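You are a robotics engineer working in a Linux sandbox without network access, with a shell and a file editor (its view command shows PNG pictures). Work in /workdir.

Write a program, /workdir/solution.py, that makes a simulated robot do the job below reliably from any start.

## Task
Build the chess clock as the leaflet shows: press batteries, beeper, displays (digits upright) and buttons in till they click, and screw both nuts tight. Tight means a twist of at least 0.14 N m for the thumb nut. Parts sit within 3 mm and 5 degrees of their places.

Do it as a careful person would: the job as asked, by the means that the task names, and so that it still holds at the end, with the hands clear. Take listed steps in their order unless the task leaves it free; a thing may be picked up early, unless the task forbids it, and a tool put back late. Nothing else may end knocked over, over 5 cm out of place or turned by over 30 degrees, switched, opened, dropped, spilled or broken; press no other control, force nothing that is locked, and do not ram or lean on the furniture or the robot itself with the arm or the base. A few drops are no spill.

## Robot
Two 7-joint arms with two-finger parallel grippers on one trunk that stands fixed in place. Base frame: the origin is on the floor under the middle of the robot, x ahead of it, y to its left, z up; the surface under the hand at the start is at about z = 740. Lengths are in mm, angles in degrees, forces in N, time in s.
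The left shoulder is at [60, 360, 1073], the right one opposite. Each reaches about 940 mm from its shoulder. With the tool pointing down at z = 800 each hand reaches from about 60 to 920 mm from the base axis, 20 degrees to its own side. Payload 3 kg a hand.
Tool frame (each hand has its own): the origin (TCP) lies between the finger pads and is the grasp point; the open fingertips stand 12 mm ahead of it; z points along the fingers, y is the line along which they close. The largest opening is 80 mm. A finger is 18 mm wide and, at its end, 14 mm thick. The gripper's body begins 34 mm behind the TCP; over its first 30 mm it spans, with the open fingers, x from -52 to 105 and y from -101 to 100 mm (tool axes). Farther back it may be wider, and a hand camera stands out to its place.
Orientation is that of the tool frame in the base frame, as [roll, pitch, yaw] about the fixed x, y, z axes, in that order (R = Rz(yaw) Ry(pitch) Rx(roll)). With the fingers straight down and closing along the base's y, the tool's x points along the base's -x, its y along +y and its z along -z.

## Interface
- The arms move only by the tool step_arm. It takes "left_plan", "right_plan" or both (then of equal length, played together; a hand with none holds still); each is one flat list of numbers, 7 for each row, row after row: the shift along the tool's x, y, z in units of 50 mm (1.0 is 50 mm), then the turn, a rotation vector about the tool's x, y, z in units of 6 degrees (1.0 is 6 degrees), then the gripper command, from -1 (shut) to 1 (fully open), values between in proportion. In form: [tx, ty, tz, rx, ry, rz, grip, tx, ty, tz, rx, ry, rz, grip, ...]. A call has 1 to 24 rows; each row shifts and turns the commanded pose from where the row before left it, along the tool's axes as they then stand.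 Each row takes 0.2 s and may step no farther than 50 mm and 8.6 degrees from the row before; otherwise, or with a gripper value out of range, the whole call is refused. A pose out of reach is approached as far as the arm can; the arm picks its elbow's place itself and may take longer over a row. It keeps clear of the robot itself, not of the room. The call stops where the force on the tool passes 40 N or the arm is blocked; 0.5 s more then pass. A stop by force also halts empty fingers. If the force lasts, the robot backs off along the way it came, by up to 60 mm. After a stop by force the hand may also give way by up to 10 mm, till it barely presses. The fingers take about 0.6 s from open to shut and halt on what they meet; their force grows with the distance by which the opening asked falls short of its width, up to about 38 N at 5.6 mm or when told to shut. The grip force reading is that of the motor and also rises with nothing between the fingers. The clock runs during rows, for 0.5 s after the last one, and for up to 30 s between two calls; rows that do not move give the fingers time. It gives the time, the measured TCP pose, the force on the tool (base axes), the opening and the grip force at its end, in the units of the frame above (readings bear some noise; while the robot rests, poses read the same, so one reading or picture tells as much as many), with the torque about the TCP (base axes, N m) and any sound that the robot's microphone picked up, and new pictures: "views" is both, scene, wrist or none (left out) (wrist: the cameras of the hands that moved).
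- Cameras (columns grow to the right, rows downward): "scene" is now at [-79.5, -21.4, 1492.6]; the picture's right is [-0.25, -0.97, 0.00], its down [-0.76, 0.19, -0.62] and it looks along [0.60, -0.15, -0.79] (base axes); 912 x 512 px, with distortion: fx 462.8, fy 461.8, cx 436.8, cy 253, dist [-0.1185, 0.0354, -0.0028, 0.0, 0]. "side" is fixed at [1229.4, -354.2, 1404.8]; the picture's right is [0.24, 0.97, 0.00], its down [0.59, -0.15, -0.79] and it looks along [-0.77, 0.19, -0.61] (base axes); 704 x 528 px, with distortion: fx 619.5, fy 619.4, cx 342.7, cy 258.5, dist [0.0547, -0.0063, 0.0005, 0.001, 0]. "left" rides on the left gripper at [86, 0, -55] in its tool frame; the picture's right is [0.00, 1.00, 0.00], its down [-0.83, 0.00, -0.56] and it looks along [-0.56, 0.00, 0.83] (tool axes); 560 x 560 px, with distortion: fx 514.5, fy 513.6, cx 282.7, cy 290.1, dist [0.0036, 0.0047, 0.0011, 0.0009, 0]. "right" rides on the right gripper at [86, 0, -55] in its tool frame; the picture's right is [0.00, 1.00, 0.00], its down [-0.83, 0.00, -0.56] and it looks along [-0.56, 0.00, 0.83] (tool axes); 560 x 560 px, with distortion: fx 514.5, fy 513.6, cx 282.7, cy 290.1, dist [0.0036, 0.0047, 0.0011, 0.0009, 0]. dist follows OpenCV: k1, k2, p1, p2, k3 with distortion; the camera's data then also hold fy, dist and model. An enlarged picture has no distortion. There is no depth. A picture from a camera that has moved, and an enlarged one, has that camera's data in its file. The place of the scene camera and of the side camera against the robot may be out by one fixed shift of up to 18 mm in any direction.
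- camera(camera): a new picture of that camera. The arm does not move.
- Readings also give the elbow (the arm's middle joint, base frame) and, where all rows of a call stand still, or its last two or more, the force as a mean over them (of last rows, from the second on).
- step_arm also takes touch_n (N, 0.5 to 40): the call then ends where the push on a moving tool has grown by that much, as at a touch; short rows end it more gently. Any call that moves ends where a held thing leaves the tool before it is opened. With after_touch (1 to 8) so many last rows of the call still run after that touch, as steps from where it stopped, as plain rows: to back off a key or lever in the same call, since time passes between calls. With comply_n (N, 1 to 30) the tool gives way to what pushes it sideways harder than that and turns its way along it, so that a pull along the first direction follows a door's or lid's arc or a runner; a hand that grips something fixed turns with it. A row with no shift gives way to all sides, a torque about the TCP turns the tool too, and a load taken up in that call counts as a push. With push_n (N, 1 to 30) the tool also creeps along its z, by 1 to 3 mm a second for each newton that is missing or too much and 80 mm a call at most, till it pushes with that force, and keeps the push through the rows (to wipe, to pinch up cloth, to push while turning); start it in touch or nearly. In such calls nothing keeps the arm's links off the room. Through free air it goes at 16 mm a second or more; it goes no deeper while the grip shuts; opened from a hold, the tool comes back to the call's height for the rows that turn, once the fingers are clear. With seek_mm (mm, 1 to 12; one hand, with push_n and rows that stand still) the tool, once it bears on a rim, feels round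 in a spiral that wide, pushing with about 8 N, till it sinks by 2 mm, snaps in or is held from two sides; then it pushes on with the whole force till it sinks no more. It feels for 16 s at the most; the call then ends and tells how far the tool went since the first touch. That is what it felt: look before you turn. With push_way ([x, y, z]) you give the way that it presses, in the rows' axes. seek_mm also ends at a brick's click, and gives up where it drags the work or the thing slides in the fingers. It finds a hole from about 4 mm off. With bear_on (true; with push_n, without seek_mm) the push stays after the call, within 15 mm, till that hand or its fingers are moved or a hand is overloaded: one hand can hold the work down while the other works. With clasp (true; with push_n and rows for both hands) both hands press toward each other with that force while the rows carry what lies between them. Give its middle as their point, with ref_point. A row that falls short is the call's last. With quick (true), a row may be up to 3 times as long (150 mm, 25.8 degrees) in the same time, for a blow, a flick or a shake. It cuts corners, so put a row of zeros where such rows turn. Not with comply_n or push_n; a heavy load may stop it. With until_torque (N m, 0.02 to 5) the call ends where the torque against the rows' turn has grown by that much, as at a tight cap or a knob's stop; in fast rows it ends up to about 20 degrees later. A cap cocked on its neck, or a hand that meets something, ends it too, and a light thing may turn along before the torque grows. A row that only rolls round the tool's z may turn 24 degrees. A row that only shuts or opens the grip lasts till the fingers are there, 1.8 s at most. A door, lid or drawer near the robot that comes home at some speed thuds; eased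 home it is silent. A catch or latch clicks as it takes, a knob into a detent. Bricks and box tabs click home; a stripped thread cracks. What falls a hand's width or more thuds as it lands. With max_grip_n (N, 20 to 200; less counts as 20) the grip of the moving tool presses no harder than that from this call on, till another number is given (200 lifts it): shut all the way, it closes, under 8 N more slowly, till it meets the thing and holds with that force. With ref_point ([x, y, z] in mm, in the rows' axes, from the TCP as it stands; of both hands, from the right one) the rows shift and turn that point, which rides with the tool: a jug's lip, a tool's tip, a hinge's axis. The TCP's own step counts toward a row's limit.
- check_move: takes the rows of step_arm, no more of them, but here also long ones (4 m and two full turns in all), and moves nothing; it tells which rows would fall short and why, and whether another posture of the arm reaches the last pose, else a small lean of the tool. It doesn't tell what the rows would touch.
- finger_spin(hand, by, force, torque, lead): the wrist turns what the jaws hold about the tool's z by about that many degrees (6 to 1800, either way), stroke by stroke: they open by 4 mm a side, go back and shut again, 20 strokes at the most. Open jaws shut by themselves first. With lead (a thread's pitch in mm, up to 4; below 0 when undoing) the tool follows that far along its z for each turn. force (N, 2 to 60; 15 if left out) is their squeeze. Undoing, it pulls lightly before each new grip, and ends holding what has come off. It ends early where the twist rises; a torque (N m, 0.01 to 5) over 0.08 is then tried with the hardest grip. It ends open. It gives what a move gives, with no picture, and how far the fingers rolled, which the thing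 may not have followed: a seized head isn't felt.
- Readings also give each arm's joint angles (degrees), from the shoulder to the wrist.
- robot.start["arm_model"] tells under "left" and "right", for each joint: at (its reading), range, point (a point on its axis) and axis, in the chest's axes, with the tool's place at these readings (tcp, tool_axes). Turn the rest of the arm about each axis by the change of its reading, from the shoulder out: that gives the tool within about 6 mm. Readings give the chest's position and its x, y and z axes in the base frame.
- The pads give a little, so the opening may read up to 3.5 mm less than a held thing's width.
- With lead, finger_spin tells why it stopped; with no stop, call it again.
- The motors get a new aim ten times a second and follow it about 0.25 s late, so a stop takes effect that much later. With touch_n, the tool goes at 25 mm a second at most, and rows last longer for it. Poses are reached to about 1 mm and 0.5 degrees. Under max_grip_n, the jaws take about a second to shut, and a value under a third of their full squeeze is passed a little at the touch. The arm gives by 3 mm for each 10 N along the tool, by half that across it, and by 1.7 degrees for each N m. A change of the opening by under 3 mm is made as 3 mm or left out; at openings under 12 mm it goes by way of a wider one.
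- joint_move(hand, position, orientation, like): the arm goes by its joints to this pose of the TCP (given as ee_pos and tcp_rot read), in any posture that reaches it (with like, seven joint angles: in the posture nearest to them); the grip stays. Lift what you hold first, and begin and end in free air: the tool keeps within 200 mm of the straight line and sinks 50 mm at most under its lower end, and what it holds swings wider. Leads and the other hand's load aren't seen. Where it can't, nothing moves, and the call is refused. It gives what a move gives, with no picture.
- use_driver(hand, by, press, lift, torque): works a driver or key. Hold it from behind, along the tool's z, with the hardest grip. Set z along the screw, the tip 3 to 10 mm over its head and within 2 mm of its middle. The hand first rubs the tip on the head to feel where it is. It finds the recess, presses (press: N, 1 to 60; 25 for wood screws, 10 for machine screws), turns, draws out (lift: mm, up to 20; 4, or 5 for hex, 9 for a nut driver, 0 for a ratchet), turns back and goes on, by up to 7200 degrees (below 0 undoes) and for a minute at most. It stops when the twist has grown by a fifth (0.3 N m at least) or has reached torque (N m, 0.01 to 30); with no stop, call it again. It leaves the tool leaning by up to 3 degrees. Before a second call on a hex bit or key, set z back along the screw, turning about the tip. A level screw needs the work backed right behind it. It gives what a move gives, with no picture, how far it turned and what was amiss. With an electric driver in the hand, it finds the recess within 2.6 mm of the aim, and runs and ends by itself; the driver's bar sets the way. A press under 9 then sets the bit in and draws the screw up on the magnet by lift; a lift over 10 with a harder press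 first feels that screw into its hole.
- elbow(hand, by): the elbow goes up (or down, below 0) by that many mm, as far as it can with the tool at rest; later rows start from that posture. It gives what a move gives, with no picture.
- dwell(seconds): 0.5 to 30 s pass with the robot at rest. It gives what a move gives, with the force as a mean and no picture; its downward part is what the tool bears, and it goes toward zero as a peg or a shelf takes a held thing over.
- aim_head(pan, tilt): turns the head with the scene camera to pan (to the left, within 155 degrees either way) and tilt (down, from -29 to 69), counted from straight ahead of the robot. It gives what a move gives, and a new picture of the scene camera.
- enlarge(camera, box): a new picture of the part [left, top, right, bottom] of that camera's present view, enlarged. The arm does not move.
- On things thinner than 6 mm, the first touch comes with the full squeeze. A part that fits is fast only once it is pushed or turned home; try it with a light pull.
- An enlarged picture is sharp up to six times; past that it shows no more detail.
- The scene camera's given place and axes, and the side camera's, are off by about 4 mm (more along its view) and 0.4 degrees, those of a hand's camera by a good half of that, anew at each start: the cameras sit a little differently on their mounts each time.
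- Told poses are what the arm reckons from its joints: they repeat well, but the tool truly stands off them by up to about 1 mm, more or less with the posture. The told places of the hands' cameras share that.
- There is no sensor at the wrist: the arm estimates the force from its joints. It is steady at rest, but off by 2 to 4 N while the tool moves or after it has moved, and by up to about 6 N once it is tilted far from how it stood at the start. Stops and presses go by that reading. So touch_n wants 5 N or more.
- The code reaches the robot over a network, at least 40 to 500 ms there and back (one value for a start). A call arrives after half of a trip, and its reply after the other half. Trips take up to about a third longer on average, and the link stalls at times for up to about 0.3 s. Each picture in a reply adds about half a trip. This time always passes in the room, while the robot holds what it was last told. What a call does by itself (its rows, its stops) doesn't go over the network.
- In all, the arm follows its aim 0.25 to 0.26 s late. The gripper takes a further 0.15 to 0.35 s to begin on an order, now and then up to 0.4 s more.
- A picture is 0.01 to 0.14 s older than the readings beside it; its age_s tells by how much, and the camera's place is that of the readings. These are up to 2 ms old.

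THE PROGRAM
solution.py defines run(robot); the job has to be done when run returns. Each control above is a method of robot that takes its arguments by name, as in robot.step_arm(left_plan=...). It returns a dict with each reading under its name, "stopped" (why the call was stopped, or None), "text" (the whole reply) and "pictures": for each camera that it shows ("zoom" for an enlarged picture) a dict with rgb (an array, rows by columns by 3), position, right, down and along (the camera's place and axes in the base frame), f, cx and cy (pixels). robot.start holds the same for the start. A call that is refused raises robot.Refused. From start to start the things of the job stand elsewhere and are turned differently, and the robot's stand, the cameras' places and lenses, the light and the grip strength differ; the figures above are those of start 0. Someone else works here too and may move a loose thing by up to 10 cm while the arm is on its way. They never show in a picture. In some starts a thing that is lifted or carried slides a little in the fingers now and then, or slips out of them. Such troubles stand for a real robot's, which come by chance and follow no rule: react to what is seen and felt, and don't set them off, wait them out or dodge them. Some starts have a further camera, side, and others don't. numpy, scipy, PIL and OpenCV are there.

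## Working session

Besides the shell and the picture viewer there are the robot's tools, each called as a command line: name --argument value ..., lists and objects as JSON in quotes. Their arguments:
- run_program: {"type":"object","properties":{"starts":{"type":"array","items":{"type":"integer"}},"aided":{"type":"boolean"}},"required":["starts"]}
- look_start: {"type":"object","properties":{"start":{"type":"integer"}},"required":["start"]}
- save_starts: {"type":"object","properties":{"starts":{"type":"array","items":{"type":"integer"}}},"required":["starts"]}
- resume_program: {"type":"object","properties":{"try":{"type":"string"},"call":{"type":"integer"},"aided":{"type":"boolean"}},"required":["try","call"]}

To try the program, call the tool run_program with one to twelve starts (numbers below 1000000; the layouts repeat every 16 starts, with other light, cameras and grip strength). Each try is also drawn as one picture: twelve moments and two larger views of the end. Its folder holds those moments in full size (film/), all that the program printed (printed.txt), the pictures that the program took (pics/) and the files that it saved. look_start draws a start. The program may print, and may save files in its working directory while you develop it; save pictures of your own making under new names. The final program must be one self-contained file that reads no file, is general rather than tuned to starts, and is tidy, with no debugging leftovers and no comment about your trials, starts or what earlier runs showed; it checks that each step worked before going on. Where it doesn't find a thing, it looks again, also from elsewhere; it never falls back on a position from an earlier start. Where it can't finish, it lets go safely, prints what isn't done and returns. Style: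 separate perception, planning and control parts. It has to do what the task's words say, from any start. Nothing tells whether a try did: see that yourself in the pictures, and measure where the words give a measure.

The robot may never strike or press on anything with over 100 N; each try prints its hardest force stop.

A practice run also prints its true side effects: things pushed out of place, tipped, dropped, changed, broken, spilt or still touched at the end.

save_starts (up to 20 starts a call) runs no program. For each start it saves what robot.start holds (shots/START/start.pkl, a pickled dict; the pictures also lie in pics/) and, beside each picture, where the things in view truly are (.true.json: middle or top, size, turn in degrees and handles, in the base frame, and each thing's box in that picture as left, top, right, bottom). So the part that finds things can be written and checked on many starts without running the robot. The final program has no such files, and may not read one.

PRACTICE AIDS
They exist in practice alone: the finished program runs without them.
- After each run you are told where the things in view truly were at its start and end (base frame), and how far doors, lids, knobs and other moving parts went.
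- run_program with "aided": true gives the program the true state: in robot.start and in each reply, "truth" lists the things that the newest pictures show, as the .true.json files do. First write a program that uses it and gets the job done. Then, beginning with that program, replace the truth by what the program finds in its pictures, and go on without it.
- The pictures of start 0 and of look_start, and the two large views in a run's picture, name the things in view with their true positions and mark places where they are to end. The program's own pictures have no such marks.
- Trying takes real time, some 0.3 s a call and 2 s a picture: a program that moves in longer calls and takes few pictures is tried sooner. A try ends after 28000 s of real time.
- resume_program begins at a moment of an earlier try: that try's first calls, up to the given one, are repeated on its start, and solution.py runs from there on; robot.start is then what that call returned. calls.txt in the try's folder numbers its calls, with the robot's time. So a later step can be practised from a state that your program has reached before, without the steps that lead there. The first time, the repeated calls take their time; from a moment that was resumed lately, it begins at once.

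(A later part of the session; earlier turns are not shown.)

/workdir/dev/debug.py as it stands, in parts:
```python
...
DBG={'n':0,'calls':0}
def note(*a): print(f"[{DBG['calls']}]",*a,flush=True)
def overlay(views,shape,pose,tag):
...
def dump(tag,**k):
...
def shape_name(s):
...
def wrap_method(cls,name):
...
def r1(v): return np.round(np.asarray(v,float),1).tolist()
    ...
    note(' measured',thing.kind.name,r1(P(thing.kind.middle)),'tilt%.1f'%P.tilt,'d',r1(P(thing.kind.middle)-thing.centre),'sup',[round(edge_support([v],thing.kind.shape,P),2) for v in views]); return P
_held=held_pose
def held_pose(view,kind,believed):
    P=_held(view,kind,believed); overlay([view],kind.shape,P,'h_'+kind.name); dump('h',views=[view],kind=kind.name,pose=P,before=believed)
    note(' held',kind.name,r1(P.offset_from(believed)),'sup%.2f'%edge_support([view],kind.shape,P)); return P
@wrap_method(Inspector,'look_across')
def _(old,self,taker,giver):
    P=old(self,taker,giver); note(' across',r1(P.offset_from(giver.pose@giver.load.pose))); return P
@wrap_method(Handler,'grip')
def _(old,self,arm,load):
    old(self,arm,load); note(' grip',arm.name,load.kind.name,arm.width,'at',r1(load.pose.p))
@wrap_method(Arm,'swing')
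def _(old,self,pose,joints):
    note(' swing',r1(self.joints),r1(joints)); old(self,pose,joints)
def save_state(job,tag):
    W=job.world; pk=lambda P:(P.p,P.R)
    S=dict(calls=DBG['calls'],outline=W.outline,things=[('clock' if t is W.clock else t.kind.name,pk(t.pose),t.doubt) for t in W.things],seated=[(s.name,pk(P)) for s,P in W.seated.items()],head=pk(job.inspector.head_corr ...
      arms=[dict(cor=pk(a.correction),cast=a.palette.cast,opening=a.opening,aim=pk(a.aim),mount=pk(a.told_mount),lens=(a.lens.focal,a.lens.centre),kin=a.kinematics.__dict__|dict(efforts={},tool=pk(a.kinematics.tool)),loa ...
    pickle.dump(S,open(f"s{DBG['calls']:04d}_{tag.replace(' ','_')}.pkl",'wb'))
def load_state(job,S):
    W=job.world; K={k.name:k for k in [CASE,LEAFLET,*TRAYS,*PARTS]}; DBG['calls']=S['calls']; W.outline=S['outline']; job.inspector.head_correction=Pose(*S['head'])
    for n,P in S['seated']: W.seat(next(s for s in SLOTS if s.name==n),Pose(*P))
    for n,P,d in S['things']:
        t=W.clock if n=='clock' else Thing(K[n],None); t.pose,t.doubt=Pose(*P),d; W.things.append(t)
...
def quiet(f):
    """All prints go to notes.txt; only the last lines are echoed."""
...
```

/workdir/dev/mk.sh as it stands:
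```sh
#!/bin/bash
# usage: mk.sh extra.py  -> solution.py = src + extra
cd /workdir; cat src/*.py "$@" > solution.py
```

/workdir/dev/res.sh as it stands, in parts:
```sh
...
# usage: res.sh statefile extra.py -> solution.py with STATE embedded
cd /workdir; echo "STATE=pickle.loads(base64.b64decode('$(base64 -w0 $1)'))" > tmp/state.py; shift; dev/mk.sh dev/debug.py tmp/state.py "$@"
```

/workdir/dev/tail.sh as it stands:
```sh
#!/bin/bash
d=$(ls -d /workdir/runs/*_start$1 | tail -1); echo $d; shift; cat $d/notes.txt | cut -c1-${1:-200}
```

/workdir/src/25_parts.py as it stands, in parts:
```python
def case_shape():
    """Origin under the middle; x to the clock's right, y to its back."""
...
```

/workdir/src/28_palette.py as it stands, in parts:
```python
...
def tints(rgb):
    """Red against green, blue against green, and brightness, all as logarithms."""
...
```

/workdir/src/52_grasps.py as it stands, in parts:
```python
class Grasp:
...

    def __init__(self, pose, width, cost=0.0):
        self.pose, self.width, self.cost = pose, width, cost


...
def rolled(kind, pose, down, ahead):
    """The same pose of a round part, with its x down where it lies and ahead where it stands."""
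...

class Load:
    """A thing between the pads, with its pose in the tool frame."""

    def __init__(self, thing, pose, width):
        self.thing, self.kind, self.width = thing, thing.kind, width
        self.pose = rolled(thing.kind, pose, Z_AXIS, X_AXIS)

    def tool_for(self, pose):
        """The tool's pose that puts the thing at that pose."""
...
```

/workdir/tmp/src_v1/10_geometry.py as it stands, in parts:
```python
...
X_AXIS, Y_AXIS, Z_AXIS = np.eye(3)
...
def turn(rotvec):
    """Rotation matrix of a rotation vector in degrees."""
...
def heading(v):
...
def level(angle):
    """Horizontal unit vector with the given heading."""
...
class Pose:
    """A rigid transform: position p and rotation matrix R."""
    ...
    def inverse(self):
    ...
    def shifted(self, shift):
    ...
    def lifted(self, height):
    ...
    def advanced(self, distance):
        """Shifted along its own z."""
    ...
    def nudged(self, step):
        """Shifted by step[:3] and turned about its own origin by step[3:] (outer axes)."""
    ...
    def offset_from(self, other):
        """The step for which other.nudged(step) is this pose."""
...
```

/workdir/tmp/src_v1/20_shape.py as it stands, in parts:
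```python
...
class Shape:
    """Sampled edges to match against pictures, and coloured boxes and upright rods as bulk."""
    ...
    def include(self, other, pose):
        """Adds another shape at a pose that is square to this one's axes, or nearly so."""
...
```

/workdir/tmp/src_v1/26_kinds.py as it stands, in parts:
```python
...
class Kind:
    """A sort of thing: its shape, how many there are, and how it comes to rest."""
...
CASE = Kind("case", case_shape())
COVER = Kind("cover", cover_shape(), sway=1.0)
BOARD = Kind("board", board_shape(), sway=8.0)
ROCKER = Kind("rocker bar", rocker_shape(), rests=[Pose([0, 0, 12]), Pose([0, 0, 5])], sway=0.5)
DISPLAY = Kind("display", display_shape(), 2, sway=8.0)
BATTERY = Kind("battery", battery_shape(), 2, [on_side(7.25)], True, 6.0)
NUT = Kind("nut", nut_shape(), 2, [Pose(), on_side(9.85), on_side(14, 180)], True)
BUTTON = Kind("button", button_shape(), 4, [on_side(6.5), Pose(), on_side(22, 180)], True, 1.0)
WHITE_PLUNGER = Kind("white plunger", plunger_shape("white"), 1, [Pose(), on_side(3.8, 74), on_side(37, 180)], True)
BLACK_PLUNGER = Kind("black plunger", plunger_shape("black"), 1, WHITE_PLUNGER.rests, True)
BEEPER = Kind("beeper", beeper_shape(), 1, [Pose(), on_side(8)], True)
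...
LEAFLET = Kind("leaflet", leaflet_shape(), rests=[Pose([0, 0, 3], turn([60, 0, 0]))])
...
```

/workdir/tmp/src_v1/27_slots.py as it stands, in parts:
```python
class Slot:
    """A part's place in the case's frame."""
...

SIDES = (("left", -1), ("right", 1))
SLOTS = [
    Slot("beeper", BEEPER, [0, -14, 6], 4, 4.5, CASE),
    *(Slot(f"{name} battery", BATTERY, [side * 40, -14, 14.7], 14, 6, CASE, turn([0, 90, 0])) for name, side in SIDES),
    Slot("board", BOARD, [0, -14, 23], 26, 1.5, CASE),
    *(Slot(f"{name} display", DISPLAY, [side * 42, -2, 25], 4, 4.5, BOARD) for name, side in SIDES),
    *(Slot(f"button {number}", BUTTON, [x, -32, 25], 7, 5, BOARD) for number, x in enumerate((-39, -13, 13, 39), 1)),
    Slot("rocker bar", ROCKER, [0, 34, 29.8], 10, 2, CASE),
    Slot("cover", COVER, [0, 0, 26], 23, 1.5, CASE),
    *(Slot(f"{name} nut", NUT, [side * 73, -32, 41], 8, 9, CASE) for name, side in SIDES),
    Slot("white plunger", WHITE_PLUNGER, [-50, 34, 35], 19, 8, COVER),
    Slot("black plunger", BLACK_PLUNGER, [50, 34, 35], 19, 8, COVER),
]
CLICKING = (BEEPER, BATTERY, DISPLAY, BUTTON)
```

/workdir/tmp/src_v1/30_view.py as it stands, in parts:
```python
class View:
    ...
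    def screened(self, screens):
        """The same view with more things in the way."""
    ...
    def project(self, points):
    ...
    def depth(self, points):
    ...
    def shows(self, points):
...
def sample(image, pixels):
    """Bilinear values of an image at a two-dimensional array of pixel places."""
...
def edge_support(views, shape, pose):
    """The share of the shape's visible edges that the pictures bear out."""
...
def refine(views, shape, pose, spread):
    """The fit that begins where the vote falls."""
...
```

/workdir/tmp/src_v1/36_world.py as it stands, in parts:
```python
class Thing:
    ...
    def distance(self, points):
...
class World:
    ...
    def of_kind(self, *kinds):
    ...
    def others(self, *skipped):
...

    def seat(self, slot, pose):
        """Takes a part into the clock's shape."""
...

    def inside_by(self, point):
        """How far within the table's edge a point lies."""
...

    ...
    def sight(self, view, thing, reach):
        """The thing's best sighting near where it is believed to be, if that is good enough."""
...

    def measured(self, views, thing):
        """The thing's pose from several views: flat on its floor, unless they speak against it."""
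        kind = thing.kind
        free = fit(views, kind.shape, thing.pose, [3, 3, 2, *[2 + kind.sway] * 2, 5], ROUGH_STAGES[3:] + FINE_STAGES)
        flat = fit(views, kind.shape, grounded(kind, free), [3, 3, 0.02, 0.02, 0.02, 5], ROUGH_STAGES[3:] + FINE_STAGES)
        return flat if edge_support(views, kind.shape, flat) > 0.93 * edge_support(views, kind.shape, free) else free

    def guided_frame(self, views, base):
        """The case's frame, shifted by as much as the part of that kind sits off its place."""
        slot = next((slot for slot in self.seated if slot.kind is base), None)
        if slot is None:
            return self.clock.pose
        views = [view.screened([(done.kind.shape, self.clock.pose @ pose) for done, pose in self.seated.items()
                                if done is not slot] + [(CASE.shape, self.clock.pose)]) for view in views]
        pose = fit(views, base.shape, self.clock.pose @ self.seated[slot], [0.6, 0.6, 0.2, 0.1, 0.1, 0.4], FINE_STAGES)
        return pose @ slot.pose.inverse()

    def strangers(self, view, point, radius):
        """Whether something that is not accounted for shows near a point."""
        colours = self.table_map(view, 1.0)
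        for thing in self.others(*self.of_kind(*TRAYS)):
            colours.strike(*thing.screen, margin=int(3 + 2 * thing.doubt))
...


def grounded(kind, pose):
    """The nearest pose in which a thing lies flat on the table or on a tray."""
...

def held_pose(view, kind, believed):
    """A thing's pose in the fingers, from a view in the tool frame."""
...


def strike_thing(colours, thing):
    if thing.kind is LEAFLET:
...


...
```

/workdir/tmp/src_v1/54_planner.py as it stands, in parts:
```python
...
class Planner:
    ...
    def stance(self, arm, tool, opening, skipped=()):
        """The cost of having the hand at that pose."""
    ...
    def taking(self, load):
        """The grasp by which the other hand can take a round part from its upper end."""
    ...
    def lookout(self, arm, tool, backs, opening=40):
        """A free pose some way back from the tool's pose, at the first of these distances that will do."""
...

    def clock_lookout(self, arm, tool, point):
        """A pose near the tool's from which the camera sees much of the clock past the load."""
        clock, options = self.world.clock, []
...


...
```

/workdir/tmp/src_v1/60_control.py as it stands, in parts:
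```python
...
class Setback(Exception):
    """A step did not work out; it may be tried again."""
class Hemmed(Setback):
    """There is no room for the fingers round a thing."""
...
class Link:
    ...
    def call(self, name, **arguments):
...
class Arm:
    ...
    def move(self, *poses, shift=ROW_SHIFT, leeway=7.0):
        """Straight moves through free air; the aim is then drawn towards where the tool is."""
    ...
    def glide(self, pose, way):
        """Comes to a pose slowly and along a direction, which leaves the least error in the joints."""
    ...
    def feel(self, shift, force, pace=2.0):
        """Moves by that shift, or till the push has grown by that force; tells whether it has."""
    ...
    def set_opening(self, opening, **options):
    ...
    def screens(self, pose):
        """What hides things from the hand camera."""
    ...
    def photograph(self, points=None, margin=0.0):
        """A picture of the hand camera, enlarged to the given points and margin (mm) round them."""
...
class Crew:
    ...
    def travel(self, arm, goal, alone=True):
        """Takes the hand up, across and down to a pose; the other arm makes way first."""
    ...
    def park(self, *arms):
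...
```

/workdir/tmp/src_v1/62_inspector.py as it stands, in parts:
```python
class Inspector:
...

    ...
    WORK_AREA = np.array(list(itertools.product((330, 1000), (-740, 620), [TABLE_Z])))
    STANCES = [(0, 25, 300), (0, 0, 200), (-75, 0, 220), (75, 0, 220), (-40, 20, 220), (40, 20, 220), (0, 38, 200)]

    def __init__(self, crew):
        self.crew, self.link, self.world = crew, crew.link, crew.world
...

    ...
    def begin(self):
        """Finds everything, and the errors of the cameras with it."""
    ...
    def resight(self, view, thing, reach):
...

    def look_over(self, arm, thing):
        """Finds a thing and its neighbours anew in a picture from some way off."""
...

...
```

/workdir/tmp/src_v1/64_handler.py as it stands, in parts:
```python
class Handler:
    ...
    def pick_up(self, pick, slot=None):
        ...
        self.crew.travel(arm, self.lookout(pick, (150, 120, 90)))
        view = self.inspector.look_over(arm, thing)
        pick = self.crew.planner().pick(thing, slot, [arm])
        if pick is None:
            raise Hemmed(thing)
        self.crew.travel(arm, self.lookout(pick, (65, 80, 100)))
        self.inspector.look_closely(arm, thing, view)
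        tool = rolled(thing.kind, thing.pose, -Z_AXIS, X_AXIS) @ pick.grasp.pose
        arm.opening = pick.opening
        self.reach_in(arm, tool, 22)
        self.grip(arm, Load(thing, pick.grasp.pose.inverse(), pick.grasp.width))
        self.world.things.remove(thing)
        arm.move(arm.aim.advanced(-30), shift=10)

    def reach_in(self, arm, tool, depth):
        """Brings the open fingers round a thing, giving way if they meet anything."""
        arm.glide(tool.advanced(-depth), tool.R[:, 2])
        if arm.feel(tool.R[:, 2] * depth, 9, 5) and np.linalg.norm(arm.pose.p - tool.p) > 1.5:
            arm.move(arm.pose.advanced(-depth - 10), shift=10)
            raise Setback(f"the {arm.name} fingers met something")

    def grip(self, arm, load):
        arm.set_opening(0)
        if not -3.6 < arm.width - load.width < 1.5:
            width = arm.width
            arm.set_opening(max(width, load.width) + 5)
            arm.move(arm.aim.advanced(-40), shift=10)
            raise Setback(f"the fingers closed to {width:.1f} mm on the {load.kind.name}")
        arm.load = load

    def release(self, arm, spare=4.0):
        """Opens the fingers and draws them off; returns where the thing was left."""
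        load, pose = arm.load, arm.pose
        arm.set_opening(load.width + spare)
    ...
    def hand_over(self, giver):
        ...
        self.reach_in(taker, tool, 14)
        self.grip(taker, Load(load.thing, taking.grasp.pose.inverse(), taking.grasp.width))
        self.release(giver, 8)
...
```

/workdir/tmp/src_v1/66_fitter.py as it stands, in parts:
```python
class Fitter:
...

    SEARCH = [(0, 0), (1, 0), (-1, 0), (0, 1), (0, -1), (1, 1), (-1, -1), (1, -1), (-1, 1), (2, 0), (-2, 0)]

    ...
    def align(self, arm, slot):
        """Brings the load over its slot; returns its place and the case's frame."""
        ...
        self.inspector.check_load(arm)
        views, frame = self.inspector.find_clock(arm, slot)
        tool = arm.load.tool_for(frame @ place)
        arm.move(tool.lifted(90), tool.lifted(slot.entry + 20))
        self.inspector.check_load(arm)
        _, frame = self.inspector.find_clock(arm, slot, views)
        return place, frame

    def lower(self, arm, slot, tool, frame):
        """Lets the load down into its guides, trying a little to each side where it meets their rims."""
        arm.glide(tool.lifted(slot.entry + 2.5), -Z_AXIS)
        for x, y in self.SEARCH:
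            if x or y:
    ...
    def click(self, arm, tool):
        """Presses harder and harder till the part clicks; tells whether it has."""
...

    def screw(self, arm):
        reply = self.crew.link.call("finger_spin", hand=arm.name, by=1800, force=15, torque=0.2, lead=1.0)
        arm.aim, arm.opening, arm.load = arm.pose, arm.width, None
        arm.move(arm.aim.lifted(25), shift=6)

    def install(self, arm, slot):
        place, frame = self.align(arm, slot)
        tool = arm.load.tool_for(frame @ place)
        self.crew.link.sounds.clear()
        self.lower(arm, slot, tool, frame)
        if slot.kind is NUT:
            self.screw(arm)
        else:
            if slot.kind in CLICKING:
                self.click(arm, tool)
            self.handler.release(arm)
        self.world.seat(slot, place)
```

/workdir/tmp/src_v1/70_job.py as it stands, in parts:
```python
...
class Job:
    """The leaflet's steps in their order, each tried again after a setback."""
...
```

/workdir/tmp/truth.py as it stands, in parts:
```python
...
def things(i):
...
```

```bash
cd /workdir && python - <<'E'
import re
def sub(p,a,b,new):
    s=open(p).read(); i=s.index(a); j=s.index(b,i) if b else len(s); open(p,'w').write(s[:i]+new+s[j:])
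def rep(p,a,b):
    s=open(p).read(); assert a in s,(p,a); open(p,'w').write(s.replace(a,b))

# ---- slots
sub('src/27_slots.py','SIDES =',None,'''SIDES = (("left", -1), ("right", 1))
SLOTS = [
    Slot("beeper", BEEPER, [0, -14, 6], 4, 1.5, CASE),
    *(Slot(f"{name} battery", BATTERY, [side * 40, -14, 14.7], 13, 7.5, CASE, turn([0, 90, 0])) for name, side in SIDES),
    Slot("board", BOARD, [0, -14, 23], 26, 1.6, CASE),
    *(Slot(f"{name} display", DISPLAY, [side * 42, -2, 25], 3.5, 1.7, BOARD) for name, side in SIDES),
    *(Slot(f"button {number}", BUTTON, [x, -32, 25], 7, 4, BOARD) for number, x in enumerate((-39, -13, 13, 39), 1)),
    Slot("rocker bar", ROCKER, [0, 34, 29.8], 10, 2, CASE),
    Slot("cover", COVER, [0, 0, 26], 23, 2.3, CASE),
    *(Slot(f"{name} nut", NUT, [side * 73, -32, 41], 8, 6, CASE) for name, side in SIDES),
    Slot("white plunger", WHITE_PLUNGER, [-50, 34, 35], 19, 4, COVER),
    Slot("black plunger", BLACK_PLUNGER, [50, 34, 35], 19, 4, COVER),
]
CLICKING = (BEEPER, BATTERY, DISPLAY, BUTTON)


''')

# ---- world
p='src/36_world.py'
sub(p,'    def seat(self','    def inside_by','''    def assembly(self, slots, shape):
        """The shape with the parts of these slots added, in the case's frame."""
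        for slot in slots:
            shape.include(slot.kind.shape, self.seated[slot])
        return shape

    def seat(self, slot, pose):
        """Takes a part into the clock's shape, or with no pose out of it again."""
        self.seated[slot] = pose
        if pose is None:
            del self.seated[slot]
        self.clock.kind = Kind("clock", self.assembly(self.seated, case_shape())) if self.seated else CASE

''')
sub(p,'    def measured(self','    def strangers','''    def measured(self, views, thing):
        """The thing's pose from several views: flat on its floor, unless they speak against it."""
        kind, shape = thing.kind, thing.kind.shape
        free = refine(views, shape, thing.pose, [2, 2, 2, 1 + kind.sway, 1 + kind.sway, 3])
        if kind is BUTTON:
            rivals = [refine(views, shape, pose, [1, 1, 1, 1, 1, 2]) for pose in (free, free @ END_FOR_END)]
            free = max(rivals, key=lambda pose: groove_depth(views, pose))
        flat = refine(views, shape, grounded(kind, free), [1.5, 1.5, 0.4, 0.05, 0.05, 2])
        if thing is self.clock or edge_support(views, shape, flat) > 0.93 * edge_support(views, shape, free):
            return flat
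        return free

    def guided_frame(self, views, base):
        """The case's frame, shifted by as much as the part of that kind sits off its place."""
        if base is CASE:
            return self.clock.pose
        guides = self.assembly([slot for slot in self.seated if base in (slot.kind, slot.base)], Shape("red", 2.0))
        views = [view.screened([(CASE.shape, self.clock.pose)]) for view in views]
        return refine(views, guides, self.clock.pose, [0.6, 0.6, 0.3, 0.1, 0.1, 0.4])

''')
sub(p,'def held_pose','def strike_thing','''END_FOR_END = Pose([0, 0, 22], turn([180, 0, 0]))


def groove_depth(views, pose):
    """How much darker than its surroundings the line is where a button's groove should be."""
    depths = []
    for view in views:
        facing = heading(pose.inverse()(view.camera.p))
        band = [[6.5 * level(facing + angle) + (GROOVE_Z + z) * Z_AXIS for angle in range(-40, 41, 8)]
                for z in np.arange(-2.5, 2.55, 0.1)]
        profile = tints(sample(view.smooth, view.project(pose(band))))[..., 2].mean(1)
        depths.append(((profile[:-12] + profile[12:]) / 2 - profile[6:-6]).max())
    return float(np.mean(depths))


def held_pose(view, shape, gripped):
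    """A thing's pose in the fingers, from a view in the tool frame, and whether it has slid there."""
    firm = refine([view], shape, gripped, [0.8, 0.4, 0.4, 0.3, 0.8, 0.3])
    slid = max((refine([view], shape, gripped.lifted(sag), [2.5, 0.4, 2.5, 0.3, 5, 0.3]) for sag in (-4, 0, 4)),
               key=lambda pose: edge_support([view], shape, pose))
    if edge_support([view], shape, slid) > 1.15 * edge_support([view], shape, firm) + 0.03:
        return slid, True
    return firm, False


''')

# ---- load
sub('src/52_grasps.py','class Load','    def tool_for','''class Load:
    """A thing between the pads, with its pose in the tool frame as it was gripped and as last seen."""

    def __init__(self, thing, pose, width):
        self.thing, self.kind, self.width = thing, thing.kind, width
        self.gripped = self.pose = rolled(thing.kind, pose, Z_AXIS, X_AXIS)

''')

# ---- planner
sub('src/54_planner.py','    def clock_lookout','        """A pose near the tool','''    def both_sides(self, arm, pose):
        """Free poses to either side of this one, for pictures that give depth."""
        sides = [pose.shifted(pose.R[:, 1] * shift) for shift in (50, -50)]
        return [side if self.stance(arm, side, 80) < 25 else pose for side in sides]

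    def clock_lookout(self, arm, tool, point):
''')

# ---- inspector
sub('src/62_inspector.py','    def look_over',None,'''    def pictures(self, arm, poses, points, margin):
        views = []
        for pose in poses:
            arm.move(pose)
            views.append(arm.photograph(points, margin))
        return views

    def confirm(self, views, kind, pose, failure):
        if edge_support(views, kind.shape, pose) < self.LEAST_SUPPORT:
            raise Setback(f"the {kind.name} {failure}")
        return pose

    def look_over(self, arm, thing):
        """Finds a thing and its neighbours anew from some way off, and measures it from two sides."""
        world = self.world
        view = arm.photograph(thing.outline, 70)
        self.resight(view, thing, 12 + 0.05 * thing.kind.span)
        for other in world.others(thing, *world.of_kind(LEAFLET)):
            if other.distance(thing.centre)[0] < 70 and view.shows(other.pose(other.kind.shape.points)).mean() > 0.25:
                sighting = world.sight(view, other, 0)
                if sighting:
                    other.pose, other.doubt = sighting.pose, 0.5
        views = self.pictures(arm, self.crew.planner().both_sides(arm, arm.aim), thing.outline, 10)
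        thing.pose = self.confirm(views, thing.kind, world.measured(views, thing), "is not where it was")
        thing.doubt = 0.5

    def look_closely(self, arm, thing):
        """Measures a thing once more, from just above it."""
        views = [arm.photograph(thing.outline, 8)]
        pose = refine(views, thing.kind.shape, thing.pose, [1, 1, 0.25, 0.2, 0.2, 1])
        thing.pose = self.confirm(views, thing.kind, pose, "is not where it was")

    def check_load(self, arm):
        """Measures how a thing sits in the fingers."""
        load = arm.load
        view = arm.photograph((arm.pose @ load.pose)(load.kind.shape.corners), 8)
        view.camera, view.screens = arm.mount, arm.screens(Pose())[:1]
        pose, slid = held_pose(view, load.kind.shape, load.gripped)
        load.pose = rolled(load.kind, pose, Z_AXIS, X_AXIS)
        if slid:
            load.gripped = load.pose
        self.confirm([view], load.kind, pose, "does not sit in the fingers as it did")

    def look_across(self, taker, giver):
        """The pose of the giver's load as the taker's camera sees it."""
        kind, believed = giver.load.kind, giver.pose @ giver.load.pose
        sides = [taker.aim.shifted(taker.aim.R[:, 1] * shift) for shift in (35, -35, 0)]
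        views = [view.screened(giver.screens(giver.pose)[:1])
                 for view in self.pictures(taker, sides, believed(kind.shape.corners), 10)]
        pose = refine(views, kind.shape, believed, [1.5, 1.5, 1.5, 0.7, 0.7, 0.7])
        return self.confirm(views, kind, pose, f"does not show in the {giver.name} hand")

    def find_clock(self, arm, earlier=()):
        """Measures the clock in a new picture and the earlier ones; returns them all."""
        clock = self.world.clock
        views = [*earlier, arm.photograph(clock.outline, 15)]
        if not earlier:
            self.resight(views[0], clock, 0)
        clock.pose = self.confirm(views[-1:], clock.kind, self.world.measured(views, clock), "is not where it was")
        return views

    def check_seat(self, arm, slot, place):
        """Takes the part just let go of into the clock if it sits in its place; tells whether it does."""
        world, clock, shape = self.world, self.world.clock, slot.kind.shape
        planner, rest = self.crew.planner(), clock.kind.shape
        arm.opening = 80
        views = self.pictures(arm, planner.both_sides(arm, arm.aim.lifted(60)), clock.outline, 15)
        world.seat(slot, place)
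        clock.pose = world.measured(views, clock)
        views = [view.screened([(rest, clock.pose)]) for view in views]
        pose = refine(views, shape, clock.pose @ place, [1, 1, 1.5, 1.5, 1.5, 1])
        return clock.pose.inverse() @ pose, edge_support(views, shape, pose)


''')
rep('src/62_inspector.py','''(0, 38, 200)]
''','''(0, 38, 200)]
    LEAST_SUPPORT = 0.2
''')

# ---- handler
p='src/64_handler.py'
sub(p,'        view = self.inspector.look_over','    def release','''        self.inspector.look_over(arm, thing)
        pick = self.crew.planner().pick(thing, slot, [arm])
        if pick is None:
            raise Hemmed(thing)
        self.crew.travel(arm, self.lookout(pick, (65, 80, 100)))
        self.inspector.look_closely(arm, thing)
        tool = rolled(thing.kind, thing.pose, -Z_AXIS, X_AXIS) @ pick.grasp.pose
        arm.opening = pick.opening
        self.reach_in(arm, tool, 22)
        self.grip(arm, thing, pick.grasp, tool)
        self.world.things.remove(thing)
        arm.move(arm.aim.advanced(-30), shift=10)

    def reach_in(self, arm, tool, depth):
        """Brings the open fingers round a thing, giving way if they meet anything."""
        arm.glide(tool.advanced(-depth), tool.R[:, 2])
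        if arm.feel(tool.R[:, 2] * depth, 9, 5) and np.linalg.norm(arm.pose.p - tool.p) > 1.5:
            arm.move(arm.pose.advanced(-depth - 10), shift=10)
            raise Setback(f"the {arm.name} fingers met something")

    def grip(self, arm, thing, grasp, tool):
        """Shuts the fingers; the pads square the thing, but what the tool is off along them remains."""
        arm.set_opening(0)
        if not -3.6 < arm.width - grasp.width < 1.5:
            width = arm.width
            arm.set_opening(max(width, grasp.width) + 5)
            arm.move(arm.aim.advanced(-40), shift=10)
            raise Setback(f"the fingers closed to {width:.1f} mm on the {thing.kind.name}")
        error = (tool.inverse() @ arm.pose).offset_from(Pose()) * [1, 0, 1, 0, 1, 0]
        arm.load = Load(thing, (grasp.pose @ Pose().nudged(error)).inverse(), grasp.width)

''')
rep(p,'self.grip(taker, Load(load.thing, taking.grasp.pose.inverse(), taking.grasp.width))','self.grip(taker, load.thing, taking.grasp, tool)')

p='src/66_fitter.py'
rep(p,'views, frame = self.inspector.find_clock(arm, slot)\n        tool = arm.load.tool_for(frame @ place)','views = self.inspector.find_clock(arm)\n        tool = arm.load.tool_for(clock.pose @ place)')
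rep(p,'''        _, frame = self.inspector.find_clock(arm, slot, views)
        return place, frame''','''        return place, self.world.guided_frame(self.inspector.find_clock(arm, views), slot.base)''')
rep(p,'''        for x, y in self.SEARCH:''','''        for x, y in self.ALONG if slot.kind is BATTERY else self.AROUND:''')
sub(p,'    SEARCH =','    def __init__','''    AROUND = [(0, 0), (1, 0), (-1, 0), (0, 1), (0, -1), (1, 1), (-1, -1), (1, -1), (-1, 1)]
    ALONG = [(0, 0), (1, 0), (-1, 0), (2, 0), (-2, 0), (3, 0), (-3, 0)]

''')
sub(p,'    def screw',None,'''    def screw(self, arm):
        arm.load = None
        for _ in range(8):
            reply = self.crew.link.call("finger_spin", hand=arm.name, by=1080, force=15, torque=0.2, lead=1.0)
            arm.aim, arm.opening = arm.pose, arm.width
            if reply["stopped"]:
                break
        arm.move(arm.aim.lifted(25), shift=6)

    def install(self, arm, slot):
        place, frame = self.align(arm, slot)
        tool = arm.load.tool_for(frame @ place)
        self.crew.link.sounds.clear()
        self.lower(arm, slot, tool, frame)
        if slot.kind is NUT:
            self.screw(arm)
        else:
            if slot.kind in CLICKING:
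                self.click(arm, tool)
            self.handler.release(arm)
        self.inspector.check_seat(arm, slot, place)


''')

# ---- debug
p='dev/debug.py'
sub(p,'_held=held_pose','@wrap_method(Arm,\'swing\')','''_held=held_pose
def held_pose(view,shape,believed):
    P,slid=_held(view,shape,believed); n=shape_name(shape); overlay([view],shape,P,'h_'+n); dump('h',views=[view],kind=n,pose=P,before=believed)
    note(' held',n,r1(P.offset_from(believed)),'sup%.2f'%edge_support([view],shape,P),'SLID' if slid else ''); return P,slid
@wrap_method(Inspector,'confirm')
def _(old,self,views,kind,pose,failure):
    DBG['last']=(views,kind,pose); DBG['sup']=edge_support(views,kind.shape,pose)
    if DBG['sup']<self.LEAST_SUPPORT: overlay(views,kind.shape,pose,'FAIL'); dump('fail',views=views,kind=kind.name,pose=pose)
    return old(self,views,kind,pose,failure)
@wrap_method(Inspector,'look_closely')
def _(old,self,arm,thing):
    b=thing.pose; old(self,arm,thing); note(' close',r1(thing.pose.offset_from(b)),'sup%.2f'%DBG['sup']); overlay(DBG['last'][0],thing.kind.shape,thing.pose,'c')
@wrap_method(Inspector,'look_across')
def _(old,self,taker,giver):
    P=old(self,taker,giver); note(' across',r1(P.offset_from(giver.pose@giver.load.pose)),'sup%.2f'%DBG['sup']); overlay(DBG['last'][0],giver.load.kind.shape,P,'x'); return P
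@wrap_method(Inspector,'check_seat')
def _(old,self,arm,slot,place):
    P,s=old(self,arm,slot,place); note(' seat',slot.name,r1(P.offset_from(place)),'sup%.2f'%s); return P,s
@wrap_method(Handler,'grip')
def _(old,self,arm,thing,grasp,tool):
    old(self,arm,thing,grasp,tool); note(' grip',arm.name,thing.kind.name,arm.width,'at',r1(arm.load.pose.p),'err',r1((tool.inverse()@arm.pose).offset_from(Pose())))
''')
E
cat > dev/exp2.py <<'E'
def run(robot):
    job=Job(robot)
    if 'STATE' not in globals(): job.inspector.begin(); save_state(job,'begun')
    for slot in SLOTS[FIRST:]:
        if slot not in job.world.seated: job.persist(job.install,slot)
    job.crew.park(*job.crew.arms)
run=quiet(run)
E
echo "FIRST=10" > tmp/first.py; dev/mk.sh dev/debug.py tmp/first.py dev/exp2.py; python -c "import solution"
```

```text
(no output)
```

run_program --starts '[4,5]' --aided true

```text
start 4: the program ran to its end; ended at 274 s after 153 calls; force stops 0; side effects: none; picture: runs/024_start4/film.png
truly, at the start (base frame, mm): clock case middle [610.0, -30.0, 764.0], turned -90.0 degrees; circuit board middle [599.0, 169.0, 763.0], turned -168.0 degrees; rocker bar middle [572.0, -230.0, 760.0], turned -90.0 degrees; clock cover middle [790.0, -337.0, 754.0], turned -30.0 degrees; white plunger middle [481.0, -50.0, 758.0], turned 117.0 degrees; black plunger middle [426.0, -258.0, 758.0], turned -174.0 degrees; battery middle [499.0, 58.0, 747.0], turned -48.0 degrees; battery middle [760.0, 169.0, 747.0], turned 135.0 degrees; beeper middle [516.0, -90.0, 747.0], turned 152.0 degrees; clock display middle [433.0, 202.0, 747.0], turned 110.0 degrees; clock display middle [698.0, 4.0, 747.0], turned 77.0 degrees; push button middle [760.0,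 -60.0, 746.0], turned -87.0 degrees; push button middle [541.0, -288.0, 754.0], turned -166.0 degrees; push button middle [548.0, -136.0, 746.0], turned -2.0 degrees; push button middle [690.0, -477.0, 746.0], turned -175.0 degrees; thumb nut middle [449.0, -437.0, 747.0], turned 173.0 degrees
truly, at the end (base frame, mm): clock case middle [610.0, -30.0, 764.0], turned -90.0 degrees; circuit board middle [599.0, 169.0, 763.0], turned -168.0 degrees; rocker bar middle [643.0, -30.0, 770.0], turned -90.0 degrees; clock cover middle [644.0, -183.0, 770.0], turned -90.0 degrees; white plunger middle [481.0, -50.0, 758.0], turned 117.0 degrees; black plunger middle [426.0, -258.0, 758.0], turned -174.0 degrees; battery middle [499.0, 58.0, 747.0], turned -48.0 degrees; battery middle [760.0, 169.0, 747.0], turned 135.0 degrees; beeper middle [516.0, -90.0, 747.0], turned 152.0 degrees; clock display middle [433.0, 202.0, 747.0], turned 110.0 degrees; clock display middle [698.0, 4.0, 747.0], turned 77.0 degrees; push button middle [760.0, -60.0, 746.0], turned -87.0 degrees; push button middle [541.0, -289.0, 754.0], turned -76.0 degrees; push button middle [548.0, -136.0, 746.0], turned -2.0 degrees; push button middle [690.0, -477.0, 746.0], turned -175.0 degrees; thumb nut middle [449.0, -437.0, 747.0], turned 173.0 degrees
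  File "solution.py", line 2327, in persist
    raise Setback("too many setbacks")
<run_path>.Setback: too many setbacks

start 5: the program ran to its end; ended at 308 s after 187 calls; force stops 0; side effects: clock cover is still touched; picture: runs/024_start5/film.png
truly, at the start (base frame, mm): clock case middle [587.0, -93.0, 764.0], turned -87.0 degrees; circuit board middle [750.0, 259.0, 759.0], turned 14.0 degrees; rocker bar middle [572.0, -280.0, 760.0], turned -90.0 degrees; clock cover middle [726.0, -316.0, 754.0], turned -77.0 degrees; white plunger middle [601.0, -447.0, 766.0], turned -140.0 degrees; black plunger middle [651.0, -442.0, 758.0], turned 37.0 degrees; battery middle [465.0, 281.0, 747.0], turned 39.0 degrees; battery middle [554.0, 40.0, 747.0], turned 11.0 degrees; beeper middle [501.0, -156.0, 747.0], turned 67.0 degrees; clock display middle [510.0, 114.0, 751.0], turned -50.0 degrees; clock display middle [608.0, 121.0, 755.0], turned -19.0 degrees; push button middle [630.0, -330.0, 746.0], turned -166.0 degrees; push button middle [713.0, -52.0, 746.0], turned 108.0 degrees; push button middle [690.0, -147.0, 746.0], turned 5.0 degrees; push button middle [560.0, -534.0, 746.0], turned 48.0 degrees; thumb nut middle [444.0, -299.0, 747.0], turned 174.0 degrees
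truly, at the end (base frame, mm): clock case middle [587.0, -93.0, 764.0], turned -87.0 degrees; circuit board middle [750.0, 259.0, 759.0], turned 14.0 degrees; rocker bar middle [621.0, -92.0, 770.0], turned -87.0 degrees; clock cover middle [586.0, -94.0, 823.0], turned -87.0 degrees; white plunger middle [601.0, -447.0, 766.0], turned -140.0 degrees; black plunger middle [651.0, -442.0, 758.0], turned 37.0 degrees; battery middle [465.0, 281.0, 747.0], turned 39.0 degrees; battery middle [554.0, 40.0, 747.0], turned 11.0 degrees; beeper middle [501.0, -156.0, 747.0], turned 67.0 degrees; clock display middle [510.0, 114.0, 751.0], turned -50.0 degrees; clock display middle [608.0, 121.0, 755.0], turned -19.0 degrees; push button middle [630.0, -330.0, 746.0], turned -166.0 degrees; push button middle [713.0, -52.0, 746.0], turned 108.0 degrees; push button middle [690.0, -147.0, 746.0], turned 5.0 degrees; push button middle [560.0, -534.0, 746.0], turned 48.0 degrees; thumb nut middle [444.0, -299.0, 747.0], turned 174.0 degrees
  File "solution.py", line 2327, in persist
    raise Setback("too many setbacks")
<run_path>.Setback: too many setbacks
```

```bash
cd /workdir && dev/tail.sh 4 150 | head -40; dev/tail.sh 5 150 | head -45
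```

```text
/workdir/runs/024_start4
[29] calib left [0.6, -0.9, 0.3, -0.2, 0.3, 0.1] at [609.3 -29.9 740. ], turned -90.1, tilted 0.0
[53] calib right [1.1, -0.2, 2.3, -0.2, 0.3, 0.4] at [609.3 -30.2 740. ], turned -90.0, tilted 0.0
[53] == rocker bar
[53]  pick rocker bar right 6 [571.7, -230.2, 760.0]
[60]  measured rocker bar [571.0, -229.5, 759.6] tilt0.0 d [-0.4, 0.1, 0.0] sup [0.98, 0.9]
[63]  close [0.5, 0.1, -0.0, -0.0, -0.0, 0.1] sup0.85
[68]  grip right rocker bar 9.0 at [-20.3, 0.0, 11.1] err [0.2, -0.5, -1.2, -0.1, 0.1, 0.3]
[72]  held rocker bar [0.8, -0.2, -0.2, -0.0, 0.6, -0.1] sup0.83 
[73]  measured case [609.4, -29.9, 764.2] tilt0.0 d [0.0, -0.1, 0.0] sup [0.67]
[75]  held rocker bar [1.8, -0.2, 0.8, -0.0, 3.1, -0.1] sup0.93 SLID
[76]  measured case [609.2, -30.1, 764.6] tilt0.0 d [-0.1, -0.2, 0.4] sup [0.62, 0.53]
[76]  frame [0.0, 0.0, 0.0, 0.0, 0.0, 0.0]
[80]   feel 6 True [0.2, -0.1, 8.1] F [-0.1, 0.0, 1.4] w 8.8
[82]   feel 6 True [1.1, -0.0, 0.8] F [0.0, -0.6, 2.5] w 8.8
[88]  measured clock [608.9, -29.8, 764.2] tilt0.0 d [-0.3, 0.2, -0.4] sup [0.65, 0.58]
[88]  seat rocker bar [-0.1, -0.3, 0.4, 1.1, 1.1, -0.0] sup0.73
[88] == cover
[88]  pick cover right 3 [789.6, -337.8, 755.4]
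[95]  measured cover [788.7, -336.8, 753.7] tilt0.1 d [-0.4, 0.3, -0.4] sup [0.89, 0.67]
[98]  close [0.6, 0.1, 0.2, -0.1, 0.1, -0.0] sup0.84
[103]  grip right cover 23.4 at [-0.1, 34.0, 28.9] err [0.1, -0.1, 0.1, -0.0, -0.0, -0.2]
[107]  held cover [1.0, -0.3, -0.2, 0.1, 0.0, 0.2] sup0.72 
[108]  measured clock [609.0, -30.0, 764.5] tilt0.0 d [-0.0, -0.0, 0.1] sup [0.6]
[110]  held cover [1.1, -0.3, -0.3, 0.1, 0.1, 0.2] sup0.76 
[111]  measured clock [609.0, -30.1, 764.5] tilt0.0 d [-0.0, -0.1, 0.1] sup [0.6, 0.0]
Setback: the clock is not where it was.
[114]  held cover [1.1, -0.3, -0.2, 0.0, 0.0, 0.1] sup0.73 
[127] == cover
[127]  pick cover right 2 [699.9, -240.3, 754.2]
[134]  measured cover [698.9, -239.6, 754.5] tilt0.0 d [-0.2, -0.1, 0.8] sup [0.85, 0.78]
[137]  close [0.2, 0.1, -0.4, 0.0, 0.1, 0.0] sup0.83
[142]  grip right cover 23.4 at [-0.3, 34.0, 28.9] err [0.3, 0.5, 0.1, -0.0, 0.1, -0.1]
[144]    ! step_arm  stopped in row 6 (right hand): the held thing left the tool; the commanded pose is now the measured one
Setback: the right arm was stopped: stopped in row 6 (right hand): the held thing left the tool; the commanded pose is now the measured one.
[153] == cover
Setback: no cover is to be had.
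Traceback (most recent call last):
  File "solution.py", line 2425, in g
    try: f(robot)
/workdir/runs/024_start5
[29] calib left [0.6, 0.0, -1.1, -0.1, 0.1, -0.1] at [587.3 -94.3 740. ], turned -87.0, tilted 0.0
[53] calib right [-1.6, -1.2, 2.9, -0.2, 0.2, 0.0] at [587.5 -93.8 740. ], turned -86.9, tilted 0.0
[53] == rocker bar
[53]  pick rocker bar right 6 [573.3, -281.0, 760.1]
[60]  measured rocker bar [572.7, -280.0, 759.9] tilt0.0 d [0.0, -3.6, 7.0] sup [0.93, 0.88]
[63]  close [0.1, -0.0, -0.1, 0.0, -0.0, 0.0] sup0.94
[68]  grip right rocker bar 9.0 at [19.5, 0.0, 9.6] err [0.5, -0.2, 0.4, 0.1, -0.1, -0.1]
[72]  held rocker bar [-0.2, -0.6, -0.2, -0.0, 0.3, 0.1] sup0.93 
[73]  measured case [587.0, -93.7, 764.5] tilt0.0 d [0.0, 0.0, -0.1] sup [0.81]
[75]  held rocker bar [-0.2, -0.6, -0.2, -0.0, 0.2, 0.1] sup0.94 
[76]  measured case [587.1, -93.7, 764.5] tilt0.0 d [0.0, -0.0, -0.0] sup [0.8, 0.56]
[76]  frame [0.0, 0.0, 0.0, 0.0, 0.0, 0.0]
[80]   feel 6 True [-0.2, 0.5, 0.2] F [0.3, 0.5, 1.6] w 9.0
[86]  measured clock [587.3, -93.9, 764.7] tilt0.0 d [0.2, -0.2, 0.2] sup [0.71, 0.68]
[86]  seat rocker bar [0.3, 0.0, 0.3, 0.3, -0.1, -0.2] sup0.85
[86] == cover
[86]  pick cover right 2 [728.0, -317.8, 754.9]
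[93]  measured cover [726.7, -316.6, 754.4] tilt0.0 d [0.1, 0.1, 0.2] sup [0.87, 0.81]
[96]  close [0.3, -0.2, -0.2, -0.0, 0.0, 0.0] sup0.86
[101]  grip right cover 23.4 at [0.5, 34.0, 28.4] err [-0.5, 0.5, 0.6, -0.4, 0.0, 0.1]
[105]  held cover [-1.0, -0.7, 0.3, 0.1, 0.1, -0.1] sup0.78 
[106]  measured clock [587.3, -93.8, 764.6] tilt0.0 d [-0.0, -0.1, 0.0] sup [0.79]
[108]  held cover [-0.9, -0.7, 0.3, 0.1, 0.1, -0.2] sup0.76 
[109]  measured clock [587.4, -93.6, 764.4] tilt0.0 d [0.1, 0.2, -0.2] sup [0.78, 0.0]
Setback: the clock is not where it was.
[112]  held cover [-0.9, -0.7, 0.3, 0.1, 0.1, -0.1] sup0.79 
[125] == cover
[125]  pick cover right 2 [742.5, -291.5, 755.0]
[132]  measured cover [741.2, -291.0, 754.5] tilt0.0 d [0.0, -0.3, 0.2] sup [0.87, 0.86]
[135]  close [-0.2, 0.3, -0.2, 0.0, 0.0, -0.0] sup0.83
[140]  grip right cover 23.4 at [0.0, 34.0, 29.2] err [0.1, 0.0, -0.2, 0.3, -0.2, 0.1]
[144]  held cover [0.5, -0.5, 0.0, -0.3, -0.1, -0.1] sup0.82 
[145]  measured clock [587.2, -93.8, 764.4] tilt0.0 d [0.1, 0.2, -0.3] sup [0.8]
[147]  held cover [0.5, -0.5, -0.0, -0.2, -0.1, -0.2] sup0.80 
[148]  measured clock [587.3, -93.6, 764.3] tilt0.0 d [0.0, 0.1, -0.1] sup [0.8, 0.0]
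Setback: the clock is not where it was.
[151]  held cover [0.6, -0.5, -0.0, -0.3, -0.1, -0.1] sup0.78 
[164] == cover
[164]  pick cover right 2 [742.4, -290.9, 754.9]
[171]  measured cover [741.0, -290.2, 754.8] tilt0.0 d [0.1, 0.0, 0.5] sup [0.81, 0.83]
[174]  close [-0.1, 0.3, -0.3, -0.0, 0.0, 0.0] sup0.83
[179]  grip right cover 23.4 at [0.5, 34.0, 29.3] err [-0.4, 0.2, -0.3, 0.5, -0.1, 0.0]
[183]  held cover [0.1, -0.5, -0.0, -0.5, -0.2, -0.0] sup0.80 
[184]  measured clock [587.4, -93.4, 764.4] tilt0.0 d [0.2, 0.4, -0.5] sup [0.8]
```

```bash
cd /workdir && sed -i 's/clock.pose = self.confirm(views\[-1:\], clock.kind/clock.pose = self.confirm(views, clock.kind/' src/62_inspector.py && dev/mk.sh dev/debug.py tmp/first.py dev/exp2.py
```

```text
(no output)
```

run_program --starts '[5,6]' --aided true

```text
start 5: the program ran to its end; ended at 854 s after 328 calls; force stops 0; side effects: clock black is still touched; picture: runs/025_start5/film.png
truly, at the start (base frame, mm): clock case middle [587.0, -93.0, 764.0], turned -87.0 degrees; circuit board middle [750.0, 259.0, 759.0], turned 14.0 degrees; rocker bar middle [572.0, -280.0, 760.0], turned -90.0 degrees; clock cover middle [726.0, -316.0, 754.0], turned -77.0 degrees; white plunger middle [601.0, -447.0, 766.0], turned -140.0 degrees; black plunger middle [651.0, -442.0, 758.0], turned 37.0 degrees; battery middle [465.0, 281.0, 747.0], turned 39.0 degrees; battery middle [554.0, 40.0, 747.0], turned 11.0 degrees; beeper middle [501.0, -156.0, 747.0], turned 67.0 degrees; clock display middle [510.0, 114.0, 751.0], turned -50.0 degrees; clock display middle [608.0, 121.0, 755.0], turned -19.0 degrees; push button middle [630.0, -330.0, 746.0], turned -166.0 degrees; push button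 middle [713.0, -52.0, 746.0], turned 108.0 degrees; push button middle [690.0, -147.0, 746.0], turned 5.0 degrees; push button middle [560.0, -534.0, 746.0], turned 48.0 degrees; thumb nut middle [444.0, -299.0, 747.0], turned 174.0 degrees
truly, at the end (base frame, mm): clock case middle [583.0, -103.0, 764.0], turned -88.0 degrees; circuit board middle [750.0, 259.0, 759.0], turned 14.0 degrees; rocker bar middle [617.0, -101.0, 770.0], turned -88.0 degrees; clock cover middle [583.0, -103.0, 780.0], turned -88.0 degrees; white plunger middle [616.0, -53.0, 793.0], turned -93.0 degrees; black plunger middle [619.0, -153.0, 884.0], turned 55.0 degrees; battery middle [465.0, 281.0, 747.0], turned 39.0 degrees; battery middle [554.0, 40.0, 747.0], turned 11.0 degrees; beeper middle [501.0, -156.0, 747.0], turned 67.0 degrees; clock display middle [510.0, 114.0, 751.0], turned -50.0 degrees; clock display middle [608.0, 121.0, 755.0], turned -19.0 degrees; push button middle [630.0, -330.0, 746.0], turned -166.0 degrees; push button middle [713.0, -52.0, 746.0], turned 108.0 degrees; push button middle [690.0, -147.0, 746.0], turned 5.0 degrees; push button middle [560.0, -534.0, 746.0], turned 48.0 degrees; thumb nut middle [554.0, -177.0, 788.0], turned -151.0 degrees
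  File "solution.py", line 2327, in persist
    raise Setback("too many setbacks")
<run_path>.Setback: too many setbacks

start 6: the program ran to its end; ended at 452 s after 182 calls; force stops 0; side effects: none; picture: runs/025_start6/film.png
truly, at the start (base frame, mm): clock case middle [518.0, -144.0, 764.0], turned -76.0 degrees; circuit board middle [703.0, -155.0, 747.0], turned 83.0 degrees; rocker bar middle [539.0, -336.0, 760.0], turned -89.0 degrees; clock cover middle [649.0, -347.0, 754.0], turned -89.0 degrees; white plunger middle [478.0, -449.0, 766.0], turned -143.0 degrees; black plunger middle [500.0, -619.0, 758.0], turned 124.0 degrees; battery middle [665.0, -16.0, 747.0], turned 89.0 degrees; battery middle [402.0, -111.0, 747.0], turned -24.0 degrees; beeper middle [475.0, 115.0, 755.0], turned -39.0 degrees; clock display middle [407.0, -36.0, 747.0], turned 72.0 degrees; clock display middle [650.0, 180.0, 755.0], turned 36.0 degrees; push button middle [740.0, -338.0, 746.0], turned 143.0 degrees; push button middle [625.0, -167.0, 746.0], turned 57.0 degrees; push button middle [415.0, -189.0, 746.0], turned 172.0 degrees; push button middle [639.0, -492.0, 746.0], turned 179.0 degrees; thumb nut middle [501.0, -350.0, 755.0], turned 68.0 degrees
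truly, at the end (base frame, mm): clock case middle [518.0, -147.0, 764.0], turned -75.0 degrees; circuit board middle [703.0, -155.0, 747.0], turned 83.0 degrees; rocker bar middle [552.0, -138.0, 770.0], turned -75.0 degrees; clock cover middle [518.0, -147.0, 780.0], turned -75.0 degrees; white plunger middle [478.0, -449.0, 766.0], turned -143.0 degrees; black plunger middle [500.0, -619.0, 758.0], turned 124.0 degrees; battery middle [665.0, -16.0, 747.0], turned 89.0 degrees; battery middle [402.0, -111.0, 747.0], turned -24.0 degrees; beeper middle [475.0, 115.0, 755.0], turned -39.0 degrees; clock display middle [407.0, -36.0, 747.0], turned 72.0 degrees; clock display middle [650.0, 180.0, 755.0], turned 36.0 degrees; push button middle [740.0, -338.0, 746.0], turned 143.0 degrees; push button middle [625.0, -167.0, 746.0], turned 57.0 degrees; push button middle [415.0, -189.0, 746.0], turned 172.0 degrees; push button middle [639.0, -492.0, 746.0], turned 179.0 degrees; thumb nut middle [468.0, -85.0, 788.0], turned -102.0 degrees
  File "solution.py", line 2327, in persist
    raise Setback("too many setbacks")
<run_path>.Setback: too many setbacks
```

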